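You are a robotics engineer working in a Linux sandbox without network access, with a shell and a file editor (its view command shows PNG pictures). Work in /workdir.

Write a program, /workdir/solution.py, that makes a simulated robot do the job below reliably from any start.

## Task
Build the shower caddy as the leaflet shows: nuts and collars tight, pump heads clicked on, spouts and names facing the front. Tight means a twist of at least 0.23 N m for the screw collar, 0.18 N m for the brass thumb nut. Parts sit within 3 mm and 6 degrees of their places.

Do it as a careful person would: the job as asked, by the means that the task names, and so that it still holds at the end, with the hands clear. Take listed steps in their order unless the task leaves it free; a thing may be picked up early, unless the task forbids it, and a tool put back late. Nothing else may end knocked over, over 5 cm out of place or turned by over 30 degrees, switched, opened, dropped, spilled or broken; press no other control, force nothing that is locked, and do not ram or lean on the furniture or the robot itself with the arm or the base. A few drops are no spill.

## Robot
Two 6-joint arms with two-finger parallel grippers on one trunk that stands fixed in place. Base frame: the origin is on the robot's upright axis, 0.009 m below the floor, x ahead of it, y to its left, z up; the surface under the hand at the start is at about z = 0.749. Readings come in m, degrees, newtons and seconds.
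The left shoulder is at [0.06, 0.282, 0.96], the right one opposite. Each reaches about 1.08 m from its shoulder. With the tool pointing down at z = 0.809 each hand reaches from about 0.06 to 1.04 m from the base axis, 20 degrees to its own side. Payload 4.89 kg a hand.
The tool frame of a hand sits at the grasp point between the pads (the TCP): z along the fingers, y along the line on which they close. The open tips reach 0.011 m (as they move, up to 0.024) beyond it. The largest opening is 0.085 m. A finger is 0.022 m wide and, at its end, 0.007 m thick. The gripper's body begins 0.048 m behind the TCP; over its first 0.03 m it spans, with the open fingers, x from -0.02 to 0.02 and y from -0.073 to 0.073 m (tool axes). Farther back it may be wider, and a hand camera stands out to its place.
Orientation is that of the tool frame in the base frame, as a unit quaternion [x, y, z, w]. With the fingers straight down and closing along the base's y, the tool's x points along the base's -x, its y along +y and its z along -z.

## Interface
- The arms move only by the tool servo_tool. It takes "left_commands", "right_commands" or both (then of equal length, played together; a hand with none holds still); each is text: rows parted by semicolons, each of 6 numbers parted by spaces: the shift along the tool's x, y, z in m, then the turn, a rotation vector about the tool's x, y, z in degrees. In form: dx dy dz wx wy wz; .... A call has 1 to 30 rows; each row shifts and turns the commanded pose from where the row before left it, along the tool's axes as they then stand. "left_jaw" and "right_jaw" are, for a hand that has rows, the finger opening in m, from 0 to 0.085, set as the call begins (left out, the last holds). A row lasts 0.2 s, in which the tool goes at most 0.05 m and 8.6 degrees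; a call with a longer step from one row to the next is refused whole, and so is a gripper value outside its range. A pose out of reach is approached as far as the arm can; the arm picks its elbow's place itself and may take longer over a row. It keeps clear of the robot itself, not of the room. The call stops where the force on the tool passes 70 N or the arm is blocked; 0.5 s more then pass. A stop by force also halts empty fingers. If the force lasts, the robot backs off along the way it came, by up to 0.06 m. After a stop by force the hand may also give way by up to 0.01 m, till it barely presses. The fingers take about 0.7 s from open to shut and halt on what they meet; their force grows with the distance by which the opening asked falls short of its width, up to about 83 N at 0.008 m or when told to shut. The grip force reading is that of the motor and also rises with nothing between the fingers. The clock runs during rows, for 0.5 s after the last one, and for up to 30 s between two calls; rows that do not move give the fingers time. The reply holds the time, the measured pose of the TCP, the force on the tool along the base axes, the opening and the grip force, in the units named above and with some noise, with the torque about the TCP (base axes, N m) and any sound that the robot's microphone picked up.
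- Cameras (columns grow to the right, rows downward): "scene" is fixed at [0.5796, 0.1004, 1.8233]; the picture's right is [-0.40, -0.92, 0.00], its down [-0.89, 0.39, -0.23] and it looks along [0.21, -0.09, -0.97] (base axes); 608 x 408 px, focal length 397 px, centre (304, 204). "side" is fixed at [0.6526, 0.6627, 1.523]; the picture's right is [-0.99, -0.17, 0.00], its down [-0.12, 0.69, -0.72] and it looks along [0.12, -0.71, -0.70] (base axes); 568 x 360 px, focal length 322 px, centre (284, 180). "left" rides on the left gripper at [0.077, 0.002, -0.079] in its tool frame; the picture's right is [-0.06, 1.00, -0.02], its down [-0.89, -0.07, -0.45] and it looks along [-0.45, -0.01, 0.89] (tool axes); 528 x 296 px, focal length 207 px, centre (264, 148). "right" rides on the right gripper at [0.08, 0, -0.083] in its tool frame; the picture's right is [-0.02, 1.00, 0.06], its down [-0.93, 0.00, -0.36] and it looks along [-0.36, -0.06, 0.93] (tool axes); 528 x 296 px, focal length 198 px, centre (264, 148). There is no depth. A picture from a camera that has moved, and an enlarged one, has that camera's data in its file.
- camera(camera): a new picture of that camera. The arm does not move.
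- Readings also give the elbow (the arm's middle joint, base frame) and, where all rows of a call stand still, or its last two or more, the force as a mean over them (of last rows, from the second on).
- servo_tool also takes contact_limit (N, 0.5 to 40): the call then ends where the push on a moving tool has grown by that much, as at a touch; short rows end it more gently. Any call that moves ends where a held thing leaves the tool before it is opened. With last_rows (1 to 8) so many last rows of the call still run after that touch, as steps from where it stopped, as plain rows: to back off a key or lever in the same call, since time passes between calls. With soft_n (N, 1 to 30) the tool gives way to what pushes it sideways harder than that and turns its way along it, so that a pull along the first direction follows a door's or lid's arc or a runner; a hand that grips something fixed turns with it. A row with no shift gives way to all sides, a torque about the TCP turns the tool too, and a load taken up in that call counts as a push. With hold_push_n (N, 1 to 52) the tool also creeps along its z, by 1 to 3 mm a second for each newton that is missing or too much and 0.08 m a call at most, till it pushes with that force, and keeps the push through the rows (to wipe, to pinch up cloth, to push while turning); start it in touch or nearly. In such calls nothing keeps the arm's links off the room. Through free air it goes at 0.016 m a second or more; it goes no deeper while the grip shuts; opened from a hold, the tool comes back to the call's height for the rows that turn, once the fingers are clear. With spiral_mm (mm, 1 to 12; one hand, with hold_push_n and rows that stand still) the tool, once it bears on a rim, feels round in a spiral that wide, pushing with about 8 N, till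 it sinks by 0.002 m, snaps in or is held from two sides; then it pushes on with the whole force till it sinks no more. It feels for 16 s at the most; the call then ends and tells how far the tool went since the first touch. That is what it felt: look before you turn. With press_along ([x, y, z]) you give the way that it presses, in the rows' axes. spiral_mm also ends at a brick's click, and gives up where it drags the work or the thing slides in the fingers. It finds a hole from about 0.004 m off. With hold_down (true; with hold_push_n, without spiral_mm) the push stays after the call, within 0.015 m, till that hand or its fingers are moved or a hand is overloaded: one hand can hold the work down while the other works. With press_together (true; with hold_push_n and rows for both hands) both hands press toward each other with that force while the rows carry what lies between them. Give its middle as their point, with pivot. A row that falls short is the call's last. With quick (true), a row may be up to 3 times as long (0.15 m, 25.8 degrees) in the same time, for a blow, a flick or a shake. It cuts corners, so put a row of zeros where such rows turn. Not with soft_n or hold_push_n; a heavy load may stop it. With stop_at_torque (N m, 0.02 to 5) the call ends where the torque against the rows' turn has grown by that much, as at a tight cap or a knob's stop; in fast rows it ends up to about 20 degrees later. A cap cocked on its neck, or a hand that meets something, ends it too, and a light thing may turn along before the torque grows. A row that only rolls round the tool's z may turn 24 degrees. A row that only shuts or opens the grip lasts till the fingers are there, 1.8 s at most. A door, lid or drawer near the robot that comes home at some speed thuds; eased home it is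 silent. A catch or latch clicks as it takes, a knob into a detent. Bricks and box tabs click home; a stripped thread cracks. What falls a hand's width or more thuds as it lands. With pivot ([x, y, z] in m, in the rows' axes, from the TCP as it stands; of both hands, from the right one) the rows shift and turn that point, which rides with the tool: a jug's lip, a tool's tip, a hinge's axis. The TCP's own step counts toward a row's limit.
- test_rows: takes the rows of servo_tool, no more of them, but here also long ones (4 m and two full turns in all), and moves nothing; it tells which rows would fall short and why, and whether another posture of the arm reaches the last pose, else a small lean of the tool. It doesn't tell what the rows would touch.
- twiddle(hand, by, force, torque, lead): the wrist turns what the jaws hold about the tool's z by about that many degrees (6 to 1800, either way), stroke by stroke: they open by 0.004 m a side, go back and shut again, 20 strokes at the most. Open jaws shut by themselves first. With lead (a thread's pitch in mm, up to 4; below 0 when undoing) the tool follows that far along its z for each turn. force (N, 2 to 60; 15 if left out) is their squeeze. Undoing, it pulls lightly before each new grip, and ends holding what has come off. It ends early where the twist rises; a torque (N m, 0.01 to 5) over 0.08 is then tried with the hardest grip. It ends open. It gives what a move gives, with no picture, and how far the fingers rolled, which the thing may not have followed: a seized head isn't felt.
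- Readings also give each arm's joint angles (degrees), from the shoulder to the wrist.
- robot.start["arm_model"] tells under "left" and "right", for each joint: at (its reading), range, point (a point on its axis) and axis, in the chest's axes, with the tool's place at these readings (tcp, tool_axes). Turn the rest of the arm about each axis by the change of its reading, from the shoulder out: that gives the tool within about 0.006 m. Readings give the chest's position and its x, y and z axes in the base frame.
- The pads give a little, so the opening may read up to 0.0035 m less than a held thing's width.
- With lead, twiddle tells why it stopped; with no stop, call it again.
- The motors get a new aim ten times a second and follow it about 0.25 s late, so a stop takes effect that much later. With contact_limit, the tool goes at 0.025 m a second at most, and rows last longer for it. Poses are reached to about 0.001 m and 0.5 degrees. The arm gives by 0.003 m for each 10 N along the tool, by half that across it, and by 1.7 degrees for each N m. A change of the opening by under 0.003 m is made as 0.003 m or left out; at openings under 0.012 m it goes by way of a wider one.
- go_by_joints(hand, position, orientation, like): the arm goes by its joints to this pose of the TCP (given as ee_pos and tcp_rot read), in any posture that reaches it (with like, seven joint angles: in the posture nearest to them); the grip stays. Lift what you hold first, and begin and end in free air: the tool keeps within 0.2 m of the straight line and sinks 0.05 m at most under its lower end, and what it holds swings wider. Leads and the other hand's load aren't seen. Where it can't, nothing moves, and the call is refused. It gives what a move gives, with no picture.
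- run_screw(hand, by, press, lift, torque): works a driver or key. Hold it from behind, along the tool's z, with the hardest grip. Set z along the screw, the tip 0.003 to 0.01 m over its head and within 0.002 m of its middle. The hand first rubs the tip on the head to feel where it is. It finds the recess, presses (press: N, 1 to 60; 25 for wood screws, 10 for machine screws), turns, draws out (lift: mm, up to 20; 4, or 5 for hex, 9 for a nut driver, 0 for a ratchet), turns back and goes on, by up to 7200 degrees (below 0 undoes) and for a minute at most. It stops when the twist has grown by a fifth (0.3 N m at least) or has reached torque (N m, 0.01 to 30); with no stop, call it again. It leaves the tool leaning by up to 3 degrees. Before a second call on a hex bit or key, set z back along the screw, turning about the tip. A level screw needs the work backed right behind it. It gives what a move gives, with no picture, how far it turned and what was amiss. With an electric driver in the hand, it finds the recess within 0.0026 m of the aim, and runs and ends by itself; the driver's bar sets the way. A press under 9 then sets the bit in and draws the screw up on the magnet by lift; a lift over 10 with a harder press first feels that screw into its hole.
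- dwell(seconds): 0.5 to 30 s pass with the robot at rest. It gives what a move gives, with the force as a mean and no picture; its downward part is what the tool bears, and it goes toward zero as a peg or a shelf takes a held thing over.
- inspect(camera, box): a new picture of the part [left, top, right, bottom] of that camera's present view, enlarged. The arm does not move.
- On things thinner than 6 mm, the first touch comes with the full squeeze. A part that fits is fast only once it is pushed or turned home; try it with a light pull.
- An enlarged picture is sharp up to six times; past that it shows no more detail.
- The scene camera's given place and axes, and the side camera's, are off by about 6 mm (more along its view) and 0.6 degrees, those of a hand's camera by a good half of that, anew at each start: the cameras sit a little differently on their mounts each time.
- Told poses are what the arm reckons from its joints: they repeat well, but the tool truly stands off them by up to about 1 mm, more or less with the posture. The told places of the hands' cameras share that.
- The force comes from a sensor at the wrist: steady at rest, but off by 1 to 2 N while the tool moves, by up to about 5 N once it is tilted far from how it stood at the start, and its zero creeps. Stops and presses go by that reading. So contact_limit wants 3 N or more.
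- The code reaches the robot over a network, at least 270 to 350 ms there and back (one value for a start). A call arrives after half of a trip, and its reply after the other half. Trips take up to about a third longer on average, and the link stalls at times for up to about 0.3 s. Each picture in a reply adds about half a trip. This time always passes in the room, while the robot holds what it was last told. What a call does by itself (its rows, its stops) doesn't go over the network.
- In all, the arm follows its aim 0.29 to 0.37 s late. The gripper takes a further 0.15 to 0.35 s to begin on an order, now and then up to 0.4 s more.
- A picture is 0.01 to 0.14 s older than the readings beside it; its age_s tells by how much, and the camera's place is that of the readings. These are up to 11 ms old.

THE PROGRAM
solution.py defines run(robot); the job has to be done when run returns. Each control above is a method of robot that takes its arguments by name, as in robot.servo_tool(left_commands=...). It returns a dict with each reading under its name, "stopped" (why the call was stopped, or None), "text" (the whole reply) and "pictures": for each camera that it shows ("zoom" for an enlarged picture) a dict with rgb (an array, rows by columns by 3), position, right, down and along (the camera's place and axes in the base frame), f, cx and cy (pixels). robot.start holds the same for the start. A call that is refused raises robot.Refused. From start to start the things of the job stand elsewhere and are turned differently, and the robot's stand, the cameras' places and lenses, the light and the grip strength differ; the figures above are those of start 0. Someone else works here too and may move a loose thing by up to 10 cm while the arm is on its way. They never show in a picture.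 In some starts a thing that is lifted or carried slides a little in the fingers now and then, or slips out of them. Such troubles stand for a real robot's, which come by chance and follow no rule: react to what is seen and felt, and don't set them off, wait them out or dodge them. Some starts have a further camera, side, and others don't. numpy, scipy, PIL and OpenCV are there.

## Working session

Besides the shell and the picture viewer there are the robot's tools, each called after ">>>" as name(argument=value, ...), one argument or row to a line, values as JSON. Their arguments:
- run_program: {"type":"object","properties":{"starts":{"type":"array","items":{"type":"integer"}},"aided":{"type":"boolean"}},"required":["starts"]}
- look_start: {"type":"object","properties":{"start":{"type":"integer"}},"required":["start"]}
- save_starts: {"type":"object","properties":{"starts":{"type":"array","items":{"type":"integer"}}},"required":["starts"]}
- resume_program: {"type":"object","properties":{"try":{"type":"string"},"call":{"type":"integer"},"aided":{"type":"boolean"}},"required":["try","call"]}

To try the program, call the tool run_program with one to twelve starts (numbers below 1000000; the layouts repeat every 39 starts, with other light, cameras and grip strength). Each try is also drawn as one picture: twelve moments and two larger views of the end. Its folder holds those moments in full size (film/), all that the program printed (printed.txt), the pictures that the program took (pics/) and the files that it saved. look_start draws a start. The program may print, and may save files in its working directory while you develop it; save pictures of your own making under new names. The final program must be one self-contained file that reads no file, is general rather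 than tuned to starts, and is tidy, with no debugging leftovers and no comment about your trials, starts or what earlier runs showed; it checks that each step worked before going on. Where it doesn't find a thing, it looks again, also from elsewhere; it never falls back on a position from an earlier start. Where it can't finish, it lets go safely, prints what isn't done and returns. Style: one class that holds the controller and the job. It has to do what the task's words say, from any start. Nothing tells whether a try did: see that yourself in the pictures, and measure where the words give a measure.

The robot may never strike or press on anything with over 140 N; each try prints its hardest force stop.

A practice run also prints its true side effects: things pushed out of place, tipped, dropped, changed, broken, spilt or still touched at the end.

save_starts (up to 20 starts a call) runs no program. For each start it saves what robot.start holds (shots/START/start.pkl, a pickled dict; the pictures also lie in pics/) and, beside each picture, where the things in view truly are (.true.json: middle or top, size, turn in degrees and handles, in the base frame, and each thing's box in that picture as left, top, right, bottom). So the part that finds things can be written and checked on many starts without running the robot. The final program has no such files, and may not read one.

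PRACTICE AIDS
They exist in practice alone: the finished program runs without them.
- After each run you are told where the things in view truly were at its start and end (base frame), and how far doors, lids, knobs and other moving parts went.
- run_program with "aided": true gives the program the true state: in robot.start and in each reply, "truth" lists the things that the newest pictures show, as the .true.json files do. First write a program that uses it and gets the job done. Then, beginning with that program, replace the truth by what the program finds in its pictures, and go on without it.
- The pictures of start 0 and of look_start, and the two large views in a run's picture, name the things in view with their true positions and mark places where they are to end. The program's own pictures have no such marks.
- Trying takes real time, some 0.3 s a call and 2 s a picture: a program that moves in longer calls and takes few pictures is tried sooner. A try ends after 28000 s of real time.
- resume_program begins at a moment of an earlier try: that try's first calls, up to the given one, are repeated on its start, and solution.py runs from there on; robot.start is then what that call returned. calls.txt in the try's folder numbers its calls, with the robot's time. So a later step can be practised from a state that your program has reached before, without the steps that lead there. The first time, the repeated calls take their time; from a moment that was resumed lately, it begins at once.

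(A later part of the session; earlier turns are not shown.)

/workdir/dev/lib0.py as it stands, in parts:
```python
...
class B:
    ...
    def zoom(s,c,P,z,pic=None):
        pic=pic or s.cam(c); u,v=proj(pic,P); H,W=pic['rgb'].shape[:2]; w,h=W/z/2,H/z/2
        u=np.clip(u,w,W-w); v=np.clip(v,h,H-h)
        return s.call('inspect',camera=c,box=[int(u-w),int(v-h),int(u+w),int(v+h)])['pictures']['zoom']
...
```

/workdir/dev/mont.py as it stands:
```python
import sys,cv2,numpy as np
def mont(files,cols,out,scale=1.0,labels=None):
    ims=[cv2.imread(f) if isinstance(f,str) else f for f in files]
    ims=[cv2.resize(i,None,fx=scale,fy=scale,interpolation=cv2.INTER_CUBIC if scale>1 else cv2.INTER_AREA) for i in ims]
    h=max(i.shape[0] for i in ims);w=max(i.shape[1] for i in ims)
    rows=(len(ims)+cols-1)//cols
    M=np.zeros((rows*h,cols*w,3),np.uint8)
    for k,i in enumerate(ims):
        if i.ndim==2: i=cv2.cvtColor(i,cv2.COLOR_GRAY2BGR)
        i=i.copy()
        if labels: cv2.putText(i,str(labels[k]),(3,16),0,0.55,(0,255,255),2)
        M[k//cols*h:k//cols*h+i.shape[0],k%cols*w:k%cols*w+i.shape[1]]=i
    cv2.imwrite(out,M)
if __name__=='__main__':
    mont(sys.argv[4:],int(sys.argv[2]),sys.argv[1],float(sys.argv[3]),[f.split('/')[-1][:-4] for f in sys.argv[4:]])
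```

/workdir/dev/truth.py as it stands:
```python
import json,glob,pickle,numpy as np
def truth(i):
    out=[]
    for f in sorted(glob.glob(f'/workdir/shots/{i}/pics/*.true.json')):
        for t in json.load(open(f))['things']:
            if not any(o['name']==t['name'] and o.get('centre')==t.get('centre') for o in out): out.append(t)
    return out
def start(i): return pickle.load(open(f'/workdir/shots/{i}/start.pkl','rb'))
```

View /workdir/view/a.png

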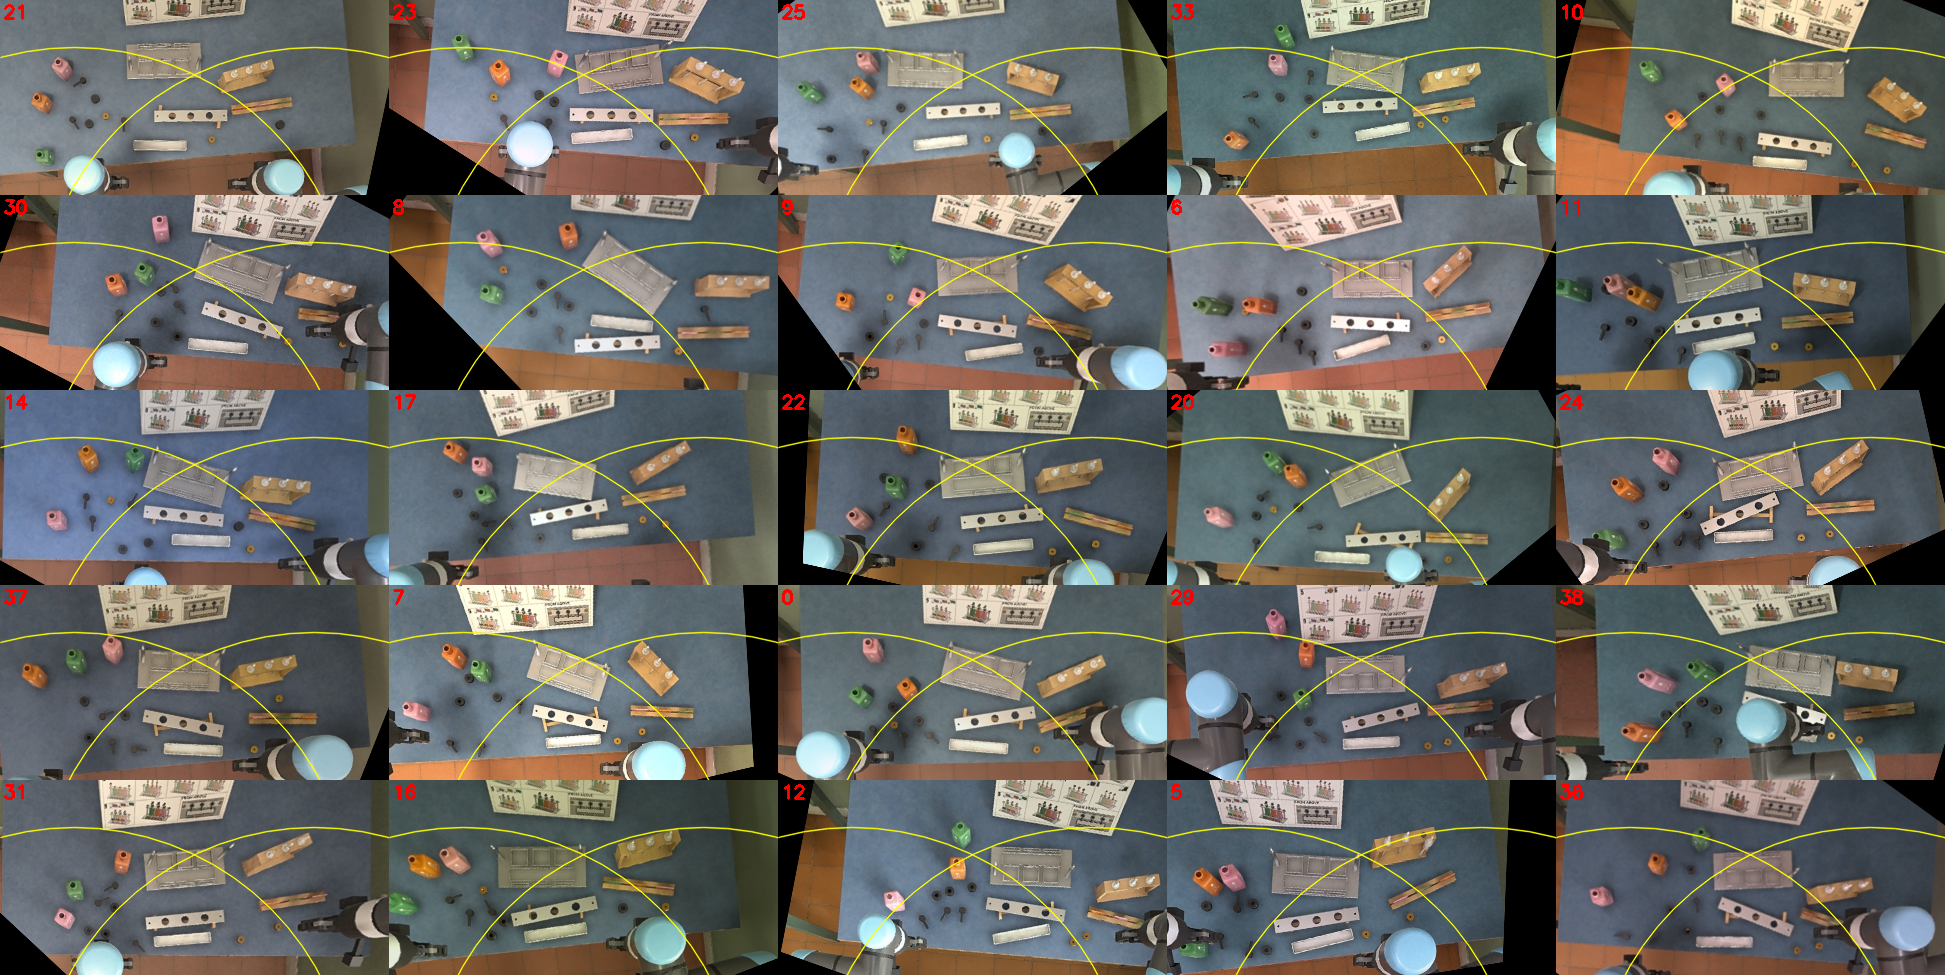

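```bash
cd /workdir
cat dev/e4.py dev/e5.py | cut -c1-220; python3 - <<'E'
import cv2,glob,numpy as np
fs=sorted(glob.glob('/workdir/runs/012_start2/pics/*zoom.png')); a=[cv2.imread(f) for f in fs[16:20]]
im=np.vstack([np.hstack(a[:2]),np.hstack(a[2:])]); im=(255*(im/255.)**.7).astype('u1')
cv2.imwrite('/workdir/view/a.png',cv2.resize(im[280:592,120:940],None,fx=1.8,fy=1.8,interpolation=cv2.INTER_CUBIC))
import sys; sys.path.insert(0,'/workdir/dev')
from truth import *
print(set((tuple(start(i)['chest position']),tuple(start(i)['arm_model']['left']['point'][0]),start(i)['pictures']['left']['rgb'].shape,start(i)['pictures']['scene']['rgb'].shape) for i in range(40)))
print(np.array([[start(i)['pictures'][h]['f'] for h in('left','right')] for i in range(40)]).T.round())
a=np.array([start(i)['left_ee_pos']+start(i)['right_ee_pos'] for i in range(40)]); print(a.min(0),a.max(0)); print(list(start(0).keys()))
E
```

```text
def run(robot):
    b=B(robot); h='right'
    b.by(h,-.001*UP,still=3); b.show(h,'press')
    for i in range(3):
        p,R=b.cmd[h]; b.go(h,p,rz(-50)@R,w=20,still=3); b.show(h,'turn50')
    b.zoom(h,b.pose(h)[0]-.02*UP,4,fake(b,h))
    for j in range(2):
        b.jaw(h,.034); b.show(h,'open')
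        b.send(h,[[0,0,0,0,0,-22]]*10); b.show(h,'back'); b.jaw(h,.021); b.show(h,'shut')
        b.send(h,[[0,0,0,0,0,22]]*10+[np.zeros(6)]*3,stop_at_torque=.12); b.show(h,'fwd')
        b.zoom(h,b.pose(h)[0]-.02*UP,4,fake(b,h))
    b.call('twiddle',hand=h,by=1800,lead=1,torque=.25); b.show(h,'tw')
    b.zoom(h,b.pose(h)[0]-.02*UP,4,fake(b,h))
    b.call('dwell',seconds=.5); b.show(h,'end')
def run(robot):
    b=B(robot); h='right'
    Z6=[np.zeros(6)]
    for j in range(4):
        b.send(h,Z6*2+[[0,0,0,0,0,-25]]*12,.036,quick=True); b.show(h,'back')
        r=b.send(h,Z6*3+[[0,0,.00006,0,0,300/13]]*13,.021,stop_at_torque=.12); b.show(h,'fwd')
        if r['stopped']: break
    b.call('dwell',seconds=.5); b.show(h,'  rest'); b.jaw(h,0,3); b.show(h,'hard')
    for i in range(8):
        b.send(h,[[0,0,0,0,0,2]]+Z6*3); b.show(h,'2deg')
        if b.last['right_wrist_torque'][2]>.35: break
    b.zoom(h,b.pose(h)[0]-.02*UP,4,fake(b,h))
    b.jaw(h,.04); b.sync(h); b.by(h,.05*UP)
    pick(b,h,np.array([.847,-.282,Z+119*S]),ori(20),13*S,.035,hi=.96)
    b.zoom(h,b.pose(h)[0]-.02*UP,4,fake(b,h))
    p=b.cmd[h][0].copy(); p[2]=1.02; b.go(h,p)
    b.zoom(h,b.pose(h)[0]-.06*UP,2,fake(b,h))
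    b.go(h,[.847,-.282,.8965]); b.jaw(h,.035); b.by(h,.04*UP)
    pick(b,h,np.array([.847,-.282,Z+120*S]),ori(20,15),13*S,.035,hi=.95)
    T=put(b,h,W(B1,[70,28,129+8.5]),ori(20,15),13*S,.11,hi=1.03,zoom=(.05,2)); spiral(b,h,T); b.zoom(h,b.pose(h)[0]-.02*UP,3,fake(b,h)); leave(b,h,.035,.97)
    b.zoom(h,W(B1,[70,28,140]),3,fake(b,h))
    pick(b,h,np.array([.655,-.388,Z+5*S]),ori(20,15),31*S,.05,hi=.96)
    b.zoom(h,b.pose(h)[0]-.02*UP,4,fake(b,h))
    P=W(B1,[70,28,125])
    T=put(b,h,P,ori(110,15),31*S,.052,hi=.97,zoom=(-.04,3)); b.zoom(h,b.pose(h)[0]-.02*UP,3,fake(b,h))
    b.by(h,-.001*UP,still=3); b.show(h,'press')
    def turn(a,step,**k):
        p,R=b.cmd[h]; n=int(np.ceil(abs(a)/step)); w=R.T@UP*a/n
        c=R[:,2]*tip(31*S)
        r=b.send(h,[np.r_[0,0,0,w]]*n+[np.zeros(6)]*2,pivot=list(R.T@c),**k)
        if r['stopped']: b.sync(h)
        else: b.cmd[h]=(p+c-rz(a)@c,rz(a)@R)
        b.show(h,'turn %d'%a); return r['stopped']
    for i in range(8):
        if turn(-180,8.5,stop_at_torque=.12): break
        b.jaw(h,.04); turn(180,25,quick=True); b.by(h,-.001*UP); b.jaw(h,.026); b.zoom(h,b.pose(h)[0]-.02*UP,3,fake(b,h))
    b.call('dwell',seconds=.5); b.show(h,'end')
{((-0.0001, -0.0, 0.96), (0.06, 0.42, 0.0), (296, 528, 3), (408, 608, 3)), ((-0.0001, -0.0001, 0.9599), (0.06, 0.42, 0.0), (296, 528, 3), (408, 608, 3)), ((0.0, 0.0, 0.9601), (0.06, 0.42, 0.0), (296, 528, 3), (408, 608, 3)), ((-0.0002, -0.0001, 0.96), (0.06, 0.42, 0.0), (296, 528, 3), (408, 608, 3)), ((0.0002, -0.0001, 0.9599), (0.06, 0.42, 0.0), (296, 528, 3), (408, 608, 3)), ((0.0, 0.0001, 0.9599), (0.06, 0.42, 0.0), (296, 528, 3), (408, 608, 3)), ((-0.0002, 0.0001, 0.9601), (0.06, 0.42, 0.0), (296, 528, 3), (408, 608, 3)), ((0.0001, -0.0001, 0.9601), (0.06, 0.42, 0.0), (296, 528, 3), (408, 608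, 3)), ((-0.0003, -0.0001, 0.96), (0.06, 0.42, 0.0), (296, 528, 3), (408, 608, 3)), ((-0.0, 0.0, 0.9599), (0.06, 0.42, 0.0), (296, 528, 3), (408, 608, 3)), ((0.0001, 0.0001, 0.9601), (0.06, 0.42, 0.0), (296, 528, 3), (408, 608, 3)), ((0.0002, -0.0, 0.96), (0.06, 0.42, 0.0), (296, 528, 3), (408, 608, 3)), ((-0.0002, 0.0002, 0.9599), (0.06, 0.42, 0.0), (296, 528, 3), (408, 608, 3)), ((0.0001, 0.0001, 0.96), (0.06, 0.42, 0.0), (296, 528, 3), (408, 608, 3)), ((0.0, -0.0002, 0.96), (0.06, 0.42, 0.0), (296, 528, 3), (408, 608, 3)), ((-0.0001, -0.0002, 0.9599), (0.06, 0.42, 0.0), (296, 528, 3), (408, 608, 3)), ((-0.0001, 0.0001, 0.9599), (0.06, 0.42, 0.0), (296, 528, 3), (408, 608, 3)), ((-0.0002, 0.0001, 0.96), (0.06, 0.42, 0.0), (296, 528, 3), (408, 608, 3)), ((-0.0001, 0.0001, 0.9601), (0.06, 0.42, 0.0), (296, 528, 3), (408, 608, 3)), ((-0.0002, -0.0, 0.96), (0.06, 0.42, 0.0), (296, 528, 3), (408, 608, 3)), ((0.0001, 0.0001, 0.9602), (0.06, 0.42, 0.0), (296, 528, 3), (408, 608, 3)), ((0.0, 0.0002, 0.9601), (0.06, 0.42, 0.0), (296, 528, 3), (408, 608, 3)), ((0.0, 0.0001, 0.96), (0.06, 0.42, 0.0), (296, 528, 3), (408, 608, 3)), ((0.0001, 0.0, 0.96), (0.06, 0.42, 0.0), (296, 528, 3), (408, 608, 3)), ((-0.0, 0.0, 0.96), (0.06, 0.42, 0.0), (296, 528, 3), (408, 608, 3)), ((-0.0001, 0.0001, 0.96), (0.06, 0.42, 0.0), (296, 528, 3), (408, 608, 3)), ((-0.0, -0.0001, 0.9599), (0.06, 0.42, 0.0), (296, 528, 3), (408, 608, 3)), ((-0.0001, -0.0001, 0.9602), (0.06, 0.42, 0.0), (296, 528, 3), (408, 608, 3)), ((-0.0, -0.0001, 0.96), (0.06, 0.42, 0.0), (296, 528, 3), (408, 608, 3)), ((-0.0001, 0.0002, 0.9601), (0.06, 0.42, 0.0), (296, 528, 3), (408, 608, 3))}
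[[207. 230. 236. 213. 229. 219. 195. 201. 210. 232. 225. 218. 209. 237.
  210. 222. 218. 203. 217. 214. 222. 222. 201. 208. 214. 223. 230. 194.
  197. 223. 208. 227. 220. 240. 228. 234. 192. 201. 200. 201.]
 [198. 200. 214. 206. 215. 204. 235. 217. 219. 204. 220. 214. 197. 202.
  238. 219. 192. 199. 221. 208. 214. 207. 205. 230. 240. 201. 193. 229.
  194. 241. 206. 199. 193. 225. 230. 223. 236. 193. 227. 210.]]
[ 0.4868  0.1095  0.9958  0.5068 -0.4465  0.9915] [ 0.6883  0.4623  1.1259  0.6922 -0.0298  1.1195]
['stopped', 'text', 'time_s', 'left_ee_pos', 'left_tcp_rot', 'left_contact_force', 'left_wrist_torque', 'left_finger_gap', 'left_gripper_force', 'left_joint angles', 'left_elbow', 'right_ee_pos', 'right_tcp_rot', 'right_contact_force', 'right_wrist_torque', 'right_finger_gap', 'right_gripper_force', 'right_joint angles', 'right_elbow', 'chest position', 'chest axes', 'pictures', 'arm_model']
```

View /workdir/view/a.png

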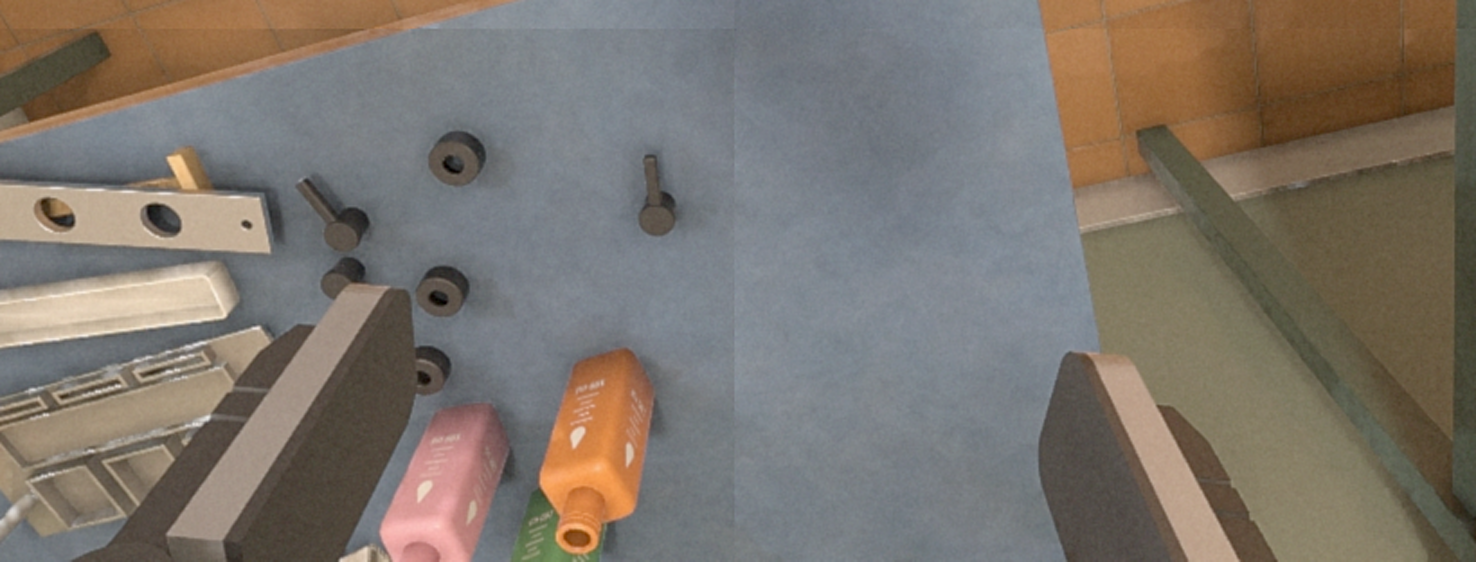

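```bash
mkdir -p /workdir/src; cd /workdir; cat > src/a_geometry.py <<'E'
"""Builds the shower caddy: tray, bottles, lock plate, nuts, pumps, collars, heads, name plates.

Every part has a small solid model. Parts are found by colour and outline and measured by fitting
the model's edges to the hand cameras' pictures. Grips and paths are planned over a height map.
Lengths are in mm and angles in degrees; a pose is a 4x4 matrix in the robot's base frame.
"""
import itertools
from types import SimpleNamespace as Record

import cv2
import numpy as np
from scipy import ndimage
from scipy.spatial.transform import Rotation

X, Y, Z = np.eye(3)
HANDS = {"left": 1, "right": -1}


# ---------------------------------------------------------------- poses

def frame(shift=(0, 0, 0), turn=(0, 0, 0)):
    """The pose, or stack of poses, with this origin and rotation vector."""
    shift, turn = np.broadcast_arrays(np.asarray(shift, float), np.asarray(turn, float))
    pose = np.zeros(shift.shape[:-1] + (4, 4))
    axes = Rotation.from_rotvec(np.radians(turn).reshape(-1, 3)).as_matrix()
    pose[..., :3, :3] = axes.reshape(shift.shape[:-1] + (3, 3))
    pose[..., :3, 3] = shift
    pose[..., 3, 3] = 1
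    return pose


def about(axis, angle):
    return frame(turn=np.multiply.outer(angle, axis))


def moved(pose, shift=(0, 0, 0), turn=(0, 0, 0), pivot=None):
    """The pose turned about the pivot (its own origin by default) and shifted, in base axes."""
    pivot = pose[..., :3, 3] if pivot is None else np.asarray(pivot)
    return frame(pivot + shift, turn) @ frame(-pivot) @ pose


def apply(pose, points):
    """Points given in the pose's frame, in the outer frame."""
    if np.ndim(points) == 1:
        return pose[..., :3, :3] @ points + pose[..., :3, 3]
    return points @ np.swapaxes(pose[..., :3, :3], -1, -2) + pose[..., None, :3, 3]


def turn_between(a, b):
    """The rotation vector, in base axes, that turns pose a like pose b."""
    return np.degrees(Rotation.from_matrix(b[..., :3, :3] @ np.swapaxes(a[..., :3, :3], -1, -2)).as_rotvec())


def heading(pose):
    return np.degrees(np.arctan2(pose[..., 1, 0] - pose[..., 0, 1], pose[..., 0, 0] + pose[..., 1, 1]))


def lean(tool):
    return np.degrees(np.arccos(np.clip(-tool[..., 2, 2], -1, 1)))


def wrap(angle):
    return (angle + 180) % 360 - 180


def length(vectors):
    return np.linalg.norm(vectors, axis=-1)


def unit(vectors):
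    return vectors / np.maximum(length(vectors), 1e-9)[..., None]


inverse = np.linalg.inv


# ---------------------------------------------------------------- solid models

def turned(profile, x=0, y=0, a=0, b=0, sign=1):
    """Slices of a body that stands out by each (height, radius) from a 2a by 2b rectangle."""
    return [(x, y, a, b, z0, z1, r0, r1, sign) for (z0, r0), (z1, r1) in zip(profile, profile[1:]) if z1 > z0]


def block(a, b, z0, z1, x=0, y=0, r=0, sign=1):
    return turned([(z0, r), (z1, r)], x, y, a - r, b - r, sign)


def hollow(a, b, z0, z1, x=0, y=0, r=0):
    """A pocket that is open at the top; from height 0 it goes right through."""
    return block(a, b, z0, z1, x, y, r, -1)


def bore(r, z0, z1, x=0):
    return hollow(r, r, z0, z1, x, 0, r)


def distance(shape, points):
    """The signed distance of points from a shape."""
    x, y, a, b, z0, z1, r0, r1, sign = shape.astype(np.float32).T
    px, py, pz = np.moveaxis(points.astype(np.float32)[..., None], -2, 0)
    dx, dy = abs(px - x) - a, abs(py - y) - b
    flat = np.sqrt(np.maximum(dx, 0) ** 2 + np.maximum(dy, 0) ** 2) + np.minimum(np.maximum(dx, dy), 0)
    side = flat - r0 - (r1 - r0) * np.clip((pz - z0) / (z1 - z0), 0, 1)
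    low, high = z0 - 99 * ((sign < 0) & (z0 <= 0)), z1 + 999 * (sign < 0)
    gap = np.maximum(side, np.maximum(low.astype(np.float32) - pz, pz - high.astype(np.float32)))
    return np.maximum(gap[..., sign > 0].min(-1), -gap[..., sign < 0].min(-1, initial=999))


def ring(x, y, a, b, z, r, corner=9):
    """The closed outline of a slice at one height."""
    angles = np.radians(np.add.outer([0, 90, 180, 270], np.linspace(0, 90, corner if r else 1))).ravel()
    signs = np.repeat([(1, 1), (-1, 1), (-1, -1), (1, -1)], len(angles) // 4, axis=0)
    points = np.c_[signs * (a, b) + (x, y) + r * np.c_[np.cos(angles), np.sin(angles)], np.full(len(angles), z)]
    return np.vstack([points, points[:1]])


def trace(line, step):
    """Evenly spaced points of a polyline, each followed by the line's direction there."""
    run = np.r_[0, np.cumsum(length(np.diff(line, axis=0)))]
    count = int(round(run[-1] / step))
    at = (np.arange(count) + 0.5) * run[-1] / max(count, 1)
    piece = np.searchsorted(run, at) - 1
    along = unit(line[piece + 1] - line[piece])
    return np.c_[line[piece] + along * (at - run[piece])[:, None], along]


def hulls(shape):
    """The corner points of each convex piece of a shape."""
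    return [np.vstack([ring(x, y, a, b, z0, r0, 5), ring(x, y, a, b, z1, r1, 5)])
            for x, y, a, b, z0, z1, r0, r1, sign in shape if sign > 0]


def skin(shape, step):
    """Points over the sides of a shape."""
    rings = [ring(x, y, a, b, z0 + t * (z1 - z0), r0 + t * (r1 - r0), 3)
             for x, y, a, b, z0, z1, r0, r1, sign in shape if sign > 0
             for t in np.linspace(0, 1, 1 + int(np.ceil((z1 - z0) / step / 1.5)))]
    points = np.vstack(rings + [trace(line, step)[:, :3] for line in rings])
    return points[np.unique(np.round(points / (step / 3)), axis=0, return_index=True)[1]]


def edges(shape, eye, step):
    """Points and directions along the creases of a shape and its contours as seen from the eye."""
    rims = {(x, y, a, b, z, r) for x, y, a, b, z0, z1, r0, r1, _ in shape for z, r in ((z0, r0), (z1, r1))}
    lines = [ring(*rim, corner=17) for rim in sorted(rims)]
    for x, y, a, b, z0, z1, r0, r1, sign in shape:
        for cx, cy in sorted({(x + i * a, y + j * b) for i in (1, -1) for j in (1, -1)}):
            toward = np.arctan2(eye[1] - cy, eye[0] - cx)
            graze = (r0 + (r1 - r0) * (eye[2] - z0) / (z1 - z0)) / max(np.hypot(eye[0] - cx, eye[1] - cy), 1e-6)
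            if r0 == r1 == 0:
                lines.append(np.array([(cx, cy, z0), (cx, cy, z1)]))
            elif sign > 0 and abs(graze) < 1:
                for angle in (toward + np.arccos(graze), toward - np.arccos(graze)):
                    c, s = np.cos(angle), np.sin(angle)
                    if c * (cx - x) >= 0 and s * (cy - y) >= 0:
                        lines.append(np.array([(cx + r0 * c, cy + r0 * s, z0), (cx + r1 * c, cy + r1 * s, z1)]))
    found = np.vstack([trace(line, step) for line in lines])
    return found[abs(distance(shape, found[:, :3])) < 0.1]


def hidden(shape, points, eye):
    """Which of the points the shape hides from the eye."""
    rays = unit(eye - points)
    x, y, a, b, z0, z1, r0, r1, _ = shape.T
    r = np.maximum(r0, r1)
    box = np.array([np.min([x - a - r, y - b - r, z0], axis=1), np.max([x + a + r, y + b + r, z1], axis=1)])
    crossing = (box[:, None] - points) / np.where(abs(rays) < 1e-9, 1e-9, rays)
    gone = np.maximum(crossing.min(0).max(1), 0.6)
    end = np.minimum(crossing.max(0).min(1), length(eye - points) - 30)
    blocked = np.zeros(len(points), bool)
    for _ in range(40):
        live = np.flatnonzero(~blocked & (gone < end))
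        if not len(live):
            break
        gap = distance(shape, points[live] + gone[live, None] * rays[live])
        blocked[live] = gap < -0.12
        gone[live] += np.maximum(gap, 0) + 0.4 + 0.02 * gone[live]
    return blocked


def tip(opening):
    """How far the fingertips reach beyond the TCP at this opening."""
    return np.sqrt(57 ** 2 - (opening / 2 - 5.5) ** 2) - 32.4


def finger_shape(opening):
    end, inner = tip(opening), opening / 2
    steps = [(11, 0, 7.5, 0, 37.5), (9, 7.5, 13, 6.5, 38), (14, 0, 20, 38, 43), (19, 0, 33, 43, 48 + end)]
    return np.array([piece for side in (1, -1) for a, y0, y1, near, far in steps
                     for piece in block(a, (y1 - y0) / 2, end - far, end - near, y=side * (inner + (y0 + y1) / 2))])


HAND_SHAPE = np.array(block(20, 71, -100, -48) + block(38, 38, -300, -72, r=38)
                      + block(14, 20, -120, -83, x=-43) + block(14, 14, -112, -81, x=82) + block(18, 7, -125, -100, x=55))
E
cat > src/b_parts.py <<'E'


# ---------------------------------------------------------------- the kit, at its nominal size

COLUMNS = (-70, 0, 70)
POSTS = (-126, 126)
ROW, TRAY_ROW, NAME_ROW = 28, -25.1, -58.1

SHAPES = {
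    "base": block(142, 66, 0, 6)
    + block(103.35, 21.3, 6, 12, y=TRAY_ROW) + hollow(101.2, 19.15, 6, 12, y=TRAY_ROW)
    + sum((block(27.35, 27.35, 6, 18, x, ROW) + hollow(24.95, 24.95, 6, 18, x, ROW)
           + block(29.2, 5.2, 6, 14, x, NAME_ROW) + hollow(26.9, 2.95, 6, 14, x, NAME_ROW) for x in COLUMNS), [])
    + sum((turned([(6, 7), (106, 7), (106, 3), (130, 3)], x, ROW) for x in POSTS), []),
    "tray": block(100, 18, 0, 18, r=6) + hollow(98, 16, 2, 18, r=4),
    "bottle": turned([(0, 6), (92, 6), (98, 2)], a=18, b=18) + turned([(98, 12), (122, 12), (123, 11)])
    + bore(8.5, 60, 123),
    "plate": block(138, 21, 0, 6) + sum((bore(13.35, 0, 6, x) for x in COLUMNS), [])
    + sum((bore(3.42, 0, 6, x) for x in POSTS), []),
    "nut": turned([(0, 7), (5, 7), (5, 11.4), (6, 12.4), (14, 12.4), (15, 11.4)]) + bore(3.2, 0, 15),
    "pump": turned([(0, 2.5), (65, 2.5), (77, 7.5), (101.5, 7.5), (101.5, 10), (103.5, 10), (103.5, 11.6),
                    (105.5, 11.6), (105.5, 6.5), (121, 6.5), (123, 5), (123, 3.5), (139, 3.5), (140, 2.5)]),
    "collar": turned([(0, 14.5), (1, 15.5), (14, 15.5), (15, 14.5)]) + bore(7.1, 0, 15),
    "head": turned([(0, 10.5), (9, 10.5), (17, 12), (19.5, 11)]) + block(4, 18, 10, 18, y=-26),
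    "name": block(26, 2, 0, 28),
    "rack": block(90, 18, 101, 111) + block(5, 18, 8, 101, x=85) + block(5, 18, 8, 101, x=-85)
    + block(90, 28, 0, 8),
}
E
cat > src/c_vision.py <<'E'


# ---------------------------------------------------------------- pictures

def camera_pose(picture):
    axes = np.array([picture["right"], picture["down"], picture["along"]]).T
    return frame(1000 * np.asarray(picture["position"]), np.degrees(Rotation.from_matrix(axes).as_rotvec()))


def new_view(camera, picture):
    """A picture with its camera data and the direction of its edges at every pixel."""
    image = cv2.GaussianBlur(np.sqrt(255 * picture["rgb"].astype(np.float32)), (0, 0), 0.7)
    gx, gy = (cv2.Sobel(image, -1, i, 1 - i, scale=1 / 8) for i in (1, 0))
    xx, xy, yy = (cv2.GaussianBlur(g.sum(2), (0, 0), 0.8) for g in (gx * gx, gx * gy, gy * gy))
    noise = float(np.percentile(xx + yy, 30)) + 0.05
    told = camera_pose(picture)
    return Record(camera=camera, image=image, grain=np.dstack([xx - yy, 2 * xy]) / (xx + yy + 4 * noise)[..., None],
                  noise=noise ** 0.5, told=told, pose=told, f=picture["f"], blockers=[],
                  centre=np.array([picture["cx"], picture["cy"]]) - 0.5, size=np.array(image.shape[1::-1]))


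def project(view, points, pose=None):
    pose = view.pose if pose is None else pose
    local = (points - pose[:3, 3]) @ pose[:3, :3]
    return view.centre + view.f * local[..., :2] / np.maximum(local[..., 2:], 5)


def sight(view, pixel, through, normal=Z):
    """Where a pixel's ray meets the plane through a point."""
    ray = view.pose[:3, :3] @ np.r_[(pixel - view.centre) / view.f, 1]
    return view.pose[:3, 3] + ray * ((through - view.pose[:3, 3]) @ normal) / (ray @ normal)


def pixel_size(view, point):
    return max((point - view.pose[:3, 3]) @ view.pose[:3, 2], 60) / view.f


def within(view, pixels, margin=2):
    return np.all((pixels >= margin) & (pixels <= view.size - 1 - margin), axis=-1)


def sample(image, pixels, mode=cv2.INTER_LINEAR):
    grid = np.asarray(pixels, np.float32).reshape(len(pixels), -1, 2)
    values = cv2.remap(image, grid, None, mode, borderMode=cv2.BORDER_REPLICATE)
    return values.reshape(pixels.shape[:-1] + image.shape[2:])


def fill(canvas, outlines, value):
    """Paints the convex hull of each set of pixels."""
    for pixels in outlines:
        corners = np.round(16 * np.clip(pixels, -9000, 9000)).astype(np.int32)
        cv2.fillConvexPoly(canvas, cv2.convexHull(corners), value, shift=4)
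    return canvas


def seen_edges(view, shape, pose, others=(), spacing=4):
    """The edges of a shape, in its own frame, that nothing hides in this view."""
    eye = view.pose[:3, 3]
    found = edges(shape, apply(inverse(pose), eye), max(spacing * pixel_size(view, pose[:3, 3]), 0.5))
    found = found[within(view, project(view, apply(pose, found[:, :3])))]
    for body, place in [(shape, pose), *view.blockers, *others]:
        back = inverse(place)
        found = found[~hidden(body, apply(back @ pose, found[:, :3]), apply(back, eye))]
    return found


def edge_pixels(view, found, pose, camera=None):
    """Where edge points fall in a view, and their normals there."""
    pixels = project(view, apply(pose, found[:, :3]), camera)
    along = unit(project(view, apply(pose, found[:, :3] + 0.1 * found[:, 3:]), camera) - pixels)
    return pixels, along[:, ::-1] * (-1, 1)


def doubled(normals):
    return np.c_[normals[:, 0] ** 2 - normals[:, 1] ** 2, 2 * normals[:, 0] * normals[:, 1]]


def support(view, found, pose):
    """From 0 to 1: how well the picture shows these edges."""
    if len(found) < 12:
        return 0.0
    pixels, normals = edge_pixels(view, found, pose)
    return float(np.mean((sample(view.grain, pixels) * doubled(normals)).sum(1)))


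def nearest_edges(view, pixels, normals, spread):
    """The picture's edge next to each pixel along its normal, and how clear it is."""
    offsets = np.arange(-2.5 * spread - 1, 2.5 * spread + 1.01, 0.25)
    lines = pixels[:, None] + offsets[:, None] * normals[:, None]
    beside = (normals[:, ::-1] * (-1.5, 1.5))[:, None]
    profile = sum(sample(view.image, lines + k * beside, cv2.INTER_CUBIC) for k in (-1, 0, 1)) / 3
    slope = 4 * length(ndimage.gaussian_filter1d(profile, 2, axis=1, order=1)) / view.noise
    peaks = (slope[:, 1:-1] >= slope[:, 2:]) & (slope[:, 1:-1] > slope[:, :-2]) & (slope[:, 1:-1] > 1.5)
    score = peaks * slope[:, 1:-1] ** 0.7 * np.exp(-0.5 * (offsets[1:-1] / spread) ** 2)
    best, rows = score.argmax(1) + 1, np.arange(len(pixels))
    before, peak, after = (slope[rows, best + k] for k in (-1, 0, 1))
    offset = offsets[best] + 0.25 * np.clip(0.5 * (before - after) / np.minimum(before - 2 * peak + after, -1e-6), -1, 1)
    return pixels + offset[:, None] * normals, peaks.any(1) * np.minimum(peak / 6, 1)


def adjust(sightings, place, sigmas, spreads):
    """Fits parameters with these prior sigmas to the (view, edges) sightings.

    place(x) gives, for each sighting, the pose of its edges and the pose of its camera.
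    """
    sigmas = np.asarray(sigmas, float)
    x = np.zeros(len(sigmas))

    def pixels_at(values):
        return np.vstack([project(view, apply(pose, found[:, :3]), camera)
                          for (view, found), (pose, camera) in zip(sightings, place(values * sigmas))])

    start = pixels_at(x)
    motion = np.stack([100 * (pixels_at(step) - start) for step in 0.01 * np.eye(len(x))], axis=-1)
    for spread in spreads:
        misses, normals, weights = [], [], []
        for (view, found), (pose, camera) in zip(sightings, place(x * sigmas)):
            pixels, across = edge_pixels(view, found, pose, camera)
            targets, clear = nearest_edges(view, pixels, across, spread)
            misses.append(((targets - pixels) * across).sum(1))
            normals.append(across)
            weights.append(clear)
        misses, weights = np.concatenate(misses), np.concatenate(weights)
        slopes = (motion * np.vstack(normals)[..., None]).sum(1)
        step = np.zeros(len(x))
        for _ in range(6):
            trust = weights / (1 + ((misses - slopes @ step) / (0.5 * spread)) ** 2) / spread ** 2
            step = np.linalg.solve((slopes.T * trust) @ slopes + np.eye(len(x)), slopes.T @ (trust * misses) - x)
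        x += step
    return x * sigmas
E
cat > dev/ld.py <<'E'
import json,glob,sys,re,pickle,time
sys.path.insert(0,'/workdir/dev')
for f in sorted(glob.glob('/workdir/src/*.py')): exec(compile(open(f).read(),f,'exec'))
from truth import truth,start
from mont import mont
np.set_printoptions(precision=2,suppress=True,linewidth=170)
def pic(f):
    j=json.load(open(f[:-3]+'json')); j['rgb']=cv2.imread(f)[...,::-1].copy(); return j
def stitched(fs):
    p=[pic(f) for f in fs]; a=[q['rgb'] for q in p]
    return dict(p[0],rgb=np.vstack([np.hstack(a[:2]),np.hstack(a[2:])]))
def toolpose(r,h): return frame(1000*np.array(r[h+'_ee_pos']),Rotation.from_quat(r[h+'_tcp_rot']).as_rotvec(degrees=True))
def mount(i,h): s=start(i); return inverse(toolpose(s,h))@camera_pose(s['pictures'][h])
def survey_pics(i):
    fs=sorted(glob.glob(f'/workdir/runs/012_start{i}/pics/*zoom.png'))
    return [(c,stitched(fs[4*k:4*k+4])) for k,c in enumerate(['left','right']*3+['scene'])]
def show(v,sets,k=1.,gam=1.6):
    im=cv2.resize((255*(v.image[...,::-1]/255)**gam).clip(0,255).astype('u1'),None,fx=k,fy=k,interpolation=cv2.INTER_CUBIC)
    for P,c in zip(sets,itertools.cycle([(0,0,255),(0,255,0),(255,0,255),(0,255,255)])):
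        for u in project(v,P):
            if abs(u).max()<3000: cv2.circle(im,tuple(np.round(((u+.5)*k-.5)*16).astype(int)),10,c,-1,cv2.LINE_AA,4)
    return im
E
cat > dev/t3.py <<'E'
from ld import *
def pad(g,d,side):
    t=tip(g); y=lambda k: side*(g/2+k)
    L=[[(d[3],y(d[0]),t-35),(d[3],y(d[0]),t-5)],[(d[3],y(d[1]),t-35),(d[3],y(d[1]),t-5)],[(d[3],y(2),t-d[2]),(d[3],y(7),t-d[2])],
       [(-11,y(0),t-30),(-11,y(0),t-5)],[(-7,y(0),t),(7,y(0),t)],[(11,y(0),t-35),(11,y(0),t-5)]]
    return np.vstack([trace(np.array(l),1.) for l in L])
ims=[];g=85.2;res=[]
for i in range(1,7):
    S=survey_pics(i)
    for h in HANDS:
        vs=[new_view(c,p) for c,p in S if c==h]; M=mount(i,h)
        d=np.array([1.3,7.5,37.5,11]); E=np.vstack([pad(g,d,k) for k in(1,-1)])
        for v in vs: v.pose=M
        # coarse shift
        px,n=edge_pixels(vs[0],E,np.eye(4)); G=cv2.GaussianBlur(sum(v.grain for v in vs),(0,0),1.2); D=doubled(n)
        best=max((float((sample(G,edge_pixels(vs[0],E,frame(s))[0])*D).sum()),s) for s in itertools.product(np.arange(-7,7.1,1),np.arange(-7,7.1,.7),np.arange(-7,7.1,1)))
        M1=frame(-np.array(best[1]))@M
        x=adjust([(v,E) for v in vs],lambda x:[(np.eye(4),moved(M1,x[:3],x[3:]))]*3,[3,3,3,.3,.3,.3],[2,1.5,1,1,.7,.7])
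        for v in vs: v.pose=moved(M1,x[:3],x[3:])
        px,n=edge_pixels(vs[0],E,np.eye(4)); t,w=nearest_edges(vs[0],px,n,1); r=((t-px)*n).sum(1); r[w<.3]=np.nan
        cut=np.cumsum([30,30,5,25,14,30]*2)[:-1]; res.append([np.nanmedian(a) if np.isfinite(a).any() else np.nan for a in np.split(r,cut)])
        print(i,h[0],x[:3]-best[1],x[3:],np.array([support(v,E,np.eye(4)) for v in vs]),np.array(res[-1]),round(vs[0].noise,2))
        if i<3: ims.append(show(vs[0],[E[:,:3]],1.5)[430:860,330:1270])
print(np.nanmean(res,0))
cv2.imwrite('view/a.png',np.vstack([np.hstack(ims[:2]),np.hstack(ims[2:])]))
E
time python3 dev/t3.py
```

```text
1 l [ 1.2  -0.3  -3.32] [0.01 0.1  0.23] [0.62 0.62 0.7 ] [ 0.07 -2.79  0.02  0.01  0.06 -0.76 -0.15  0.58  0.16 -0.12 -0.06  0.62] 1.52
1 r [-5.37 -0.5   1.09] [0.31 0.08 0.05] [0.72 0.72 0.71] [ 0.04 -1.77  0.04 -0.03 -0.05 -0.75 -0.26  0.85 -0.03 -0.03 -0.11  0.54] 0.85
2 l [-1.82 -0.59  4.72] [ 0.05 -0.11  0.08] [0.54 0.58 0.54] [ 0.23 -0.59   nan -0.29 -0.01 -0.85 -0.27  1.1  -0.05  0.11  0.51  0.95] 1.49
2 r [-3.27  4.6   0.59] [-0.38  0.15 -0.03] [0.72 0.66 0.72] [ 0.34 -0.92 -0.03 -0.07 -0.07 -0.55 -0.66  1.15 -0.12  0.02  0.09  0.27] 1.06
3 l [-1.46 -2.81 -4.56] [ 0.22  0.09 -0.19] [0.8  0.8  0.79] [ 0.32 -0.5  -0.13  0.09  0.05 -0.51 -0.6   0.85  0.05 -0.02  0.06  0.3 ] 0.91
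3 r [-2.18  0.05  2.2 ] [-0.15 -0.01  0.05] [0.82 0.76 0.67] [ 1.   -1.27 -0.07  0.02  0.02 -0.05 -0.96  1.05  0.04 -0.03 -0.03  0.08] 0.83
4 l [-0.08 -1.5  -2.84] [-0.31 -0.03  0.04] [0.69 0.64 0.72] [ 1.06 -1.44  0.05  0.07  0.07 -0.24 -1.06  1.42  0.07 -0.02 -0.02  0.17] 1.46
4 r [-1.94 -0.63  3.2 ] [ 0.33 -0.02  0.18] [0.68 0.65 0.63] [ 0.88 -1.32  0.07 -0.02 -0.01 -0.18 -0.89  1.24  0.    0.01 -0.08  0.17] 1.78
5 l [-1.82  2.41  1.33] [ 0.08  0.16 -0.  ] [0.69 0.63 0.7 ] [ 0.01 -0.93 -0.06  0.   -0.02  1.79 -0.06  2.73  0.14 -0.1  -0.03  0.69] 1.15
5 r [-0.61  0.71 -1.79] [ 0.32 -0.02 -0.27] [0.83 0.84 0.82] [ 1.   -1.11  0.    0.    0.04 -0.04 -1.1   1.1  -0.   -0.03 -0.04  0.04] 0.71
6 l [ 3.37 -1.05 -8.77] [-0.16  0.26  0.04] [0.77 0.79 0.73] [-0.03 -2.51 -0.28  0.3   0.17 -0.62  0.02  2.61  0.39 -0.18 -0.12  0.28] 1.41
6 r [ 0.94  0.43 -5.22] [-0.16 -0.11 -0.13] [0.66 0.64 0.67] [ 0.26 -1.29 -0.01 -0.2  -0.08 -0.73 -0.66  1.   -0.04  0.04  0.05  0.18] 1.67
[ 0.43 -1.37 -0.04 -0.01  0.01 -0.29 -0.55  1.31  0.05 -0.03  0.02  0.36]
real	0m6.944s
user	0m6.823s
sys	0m0.218s
```

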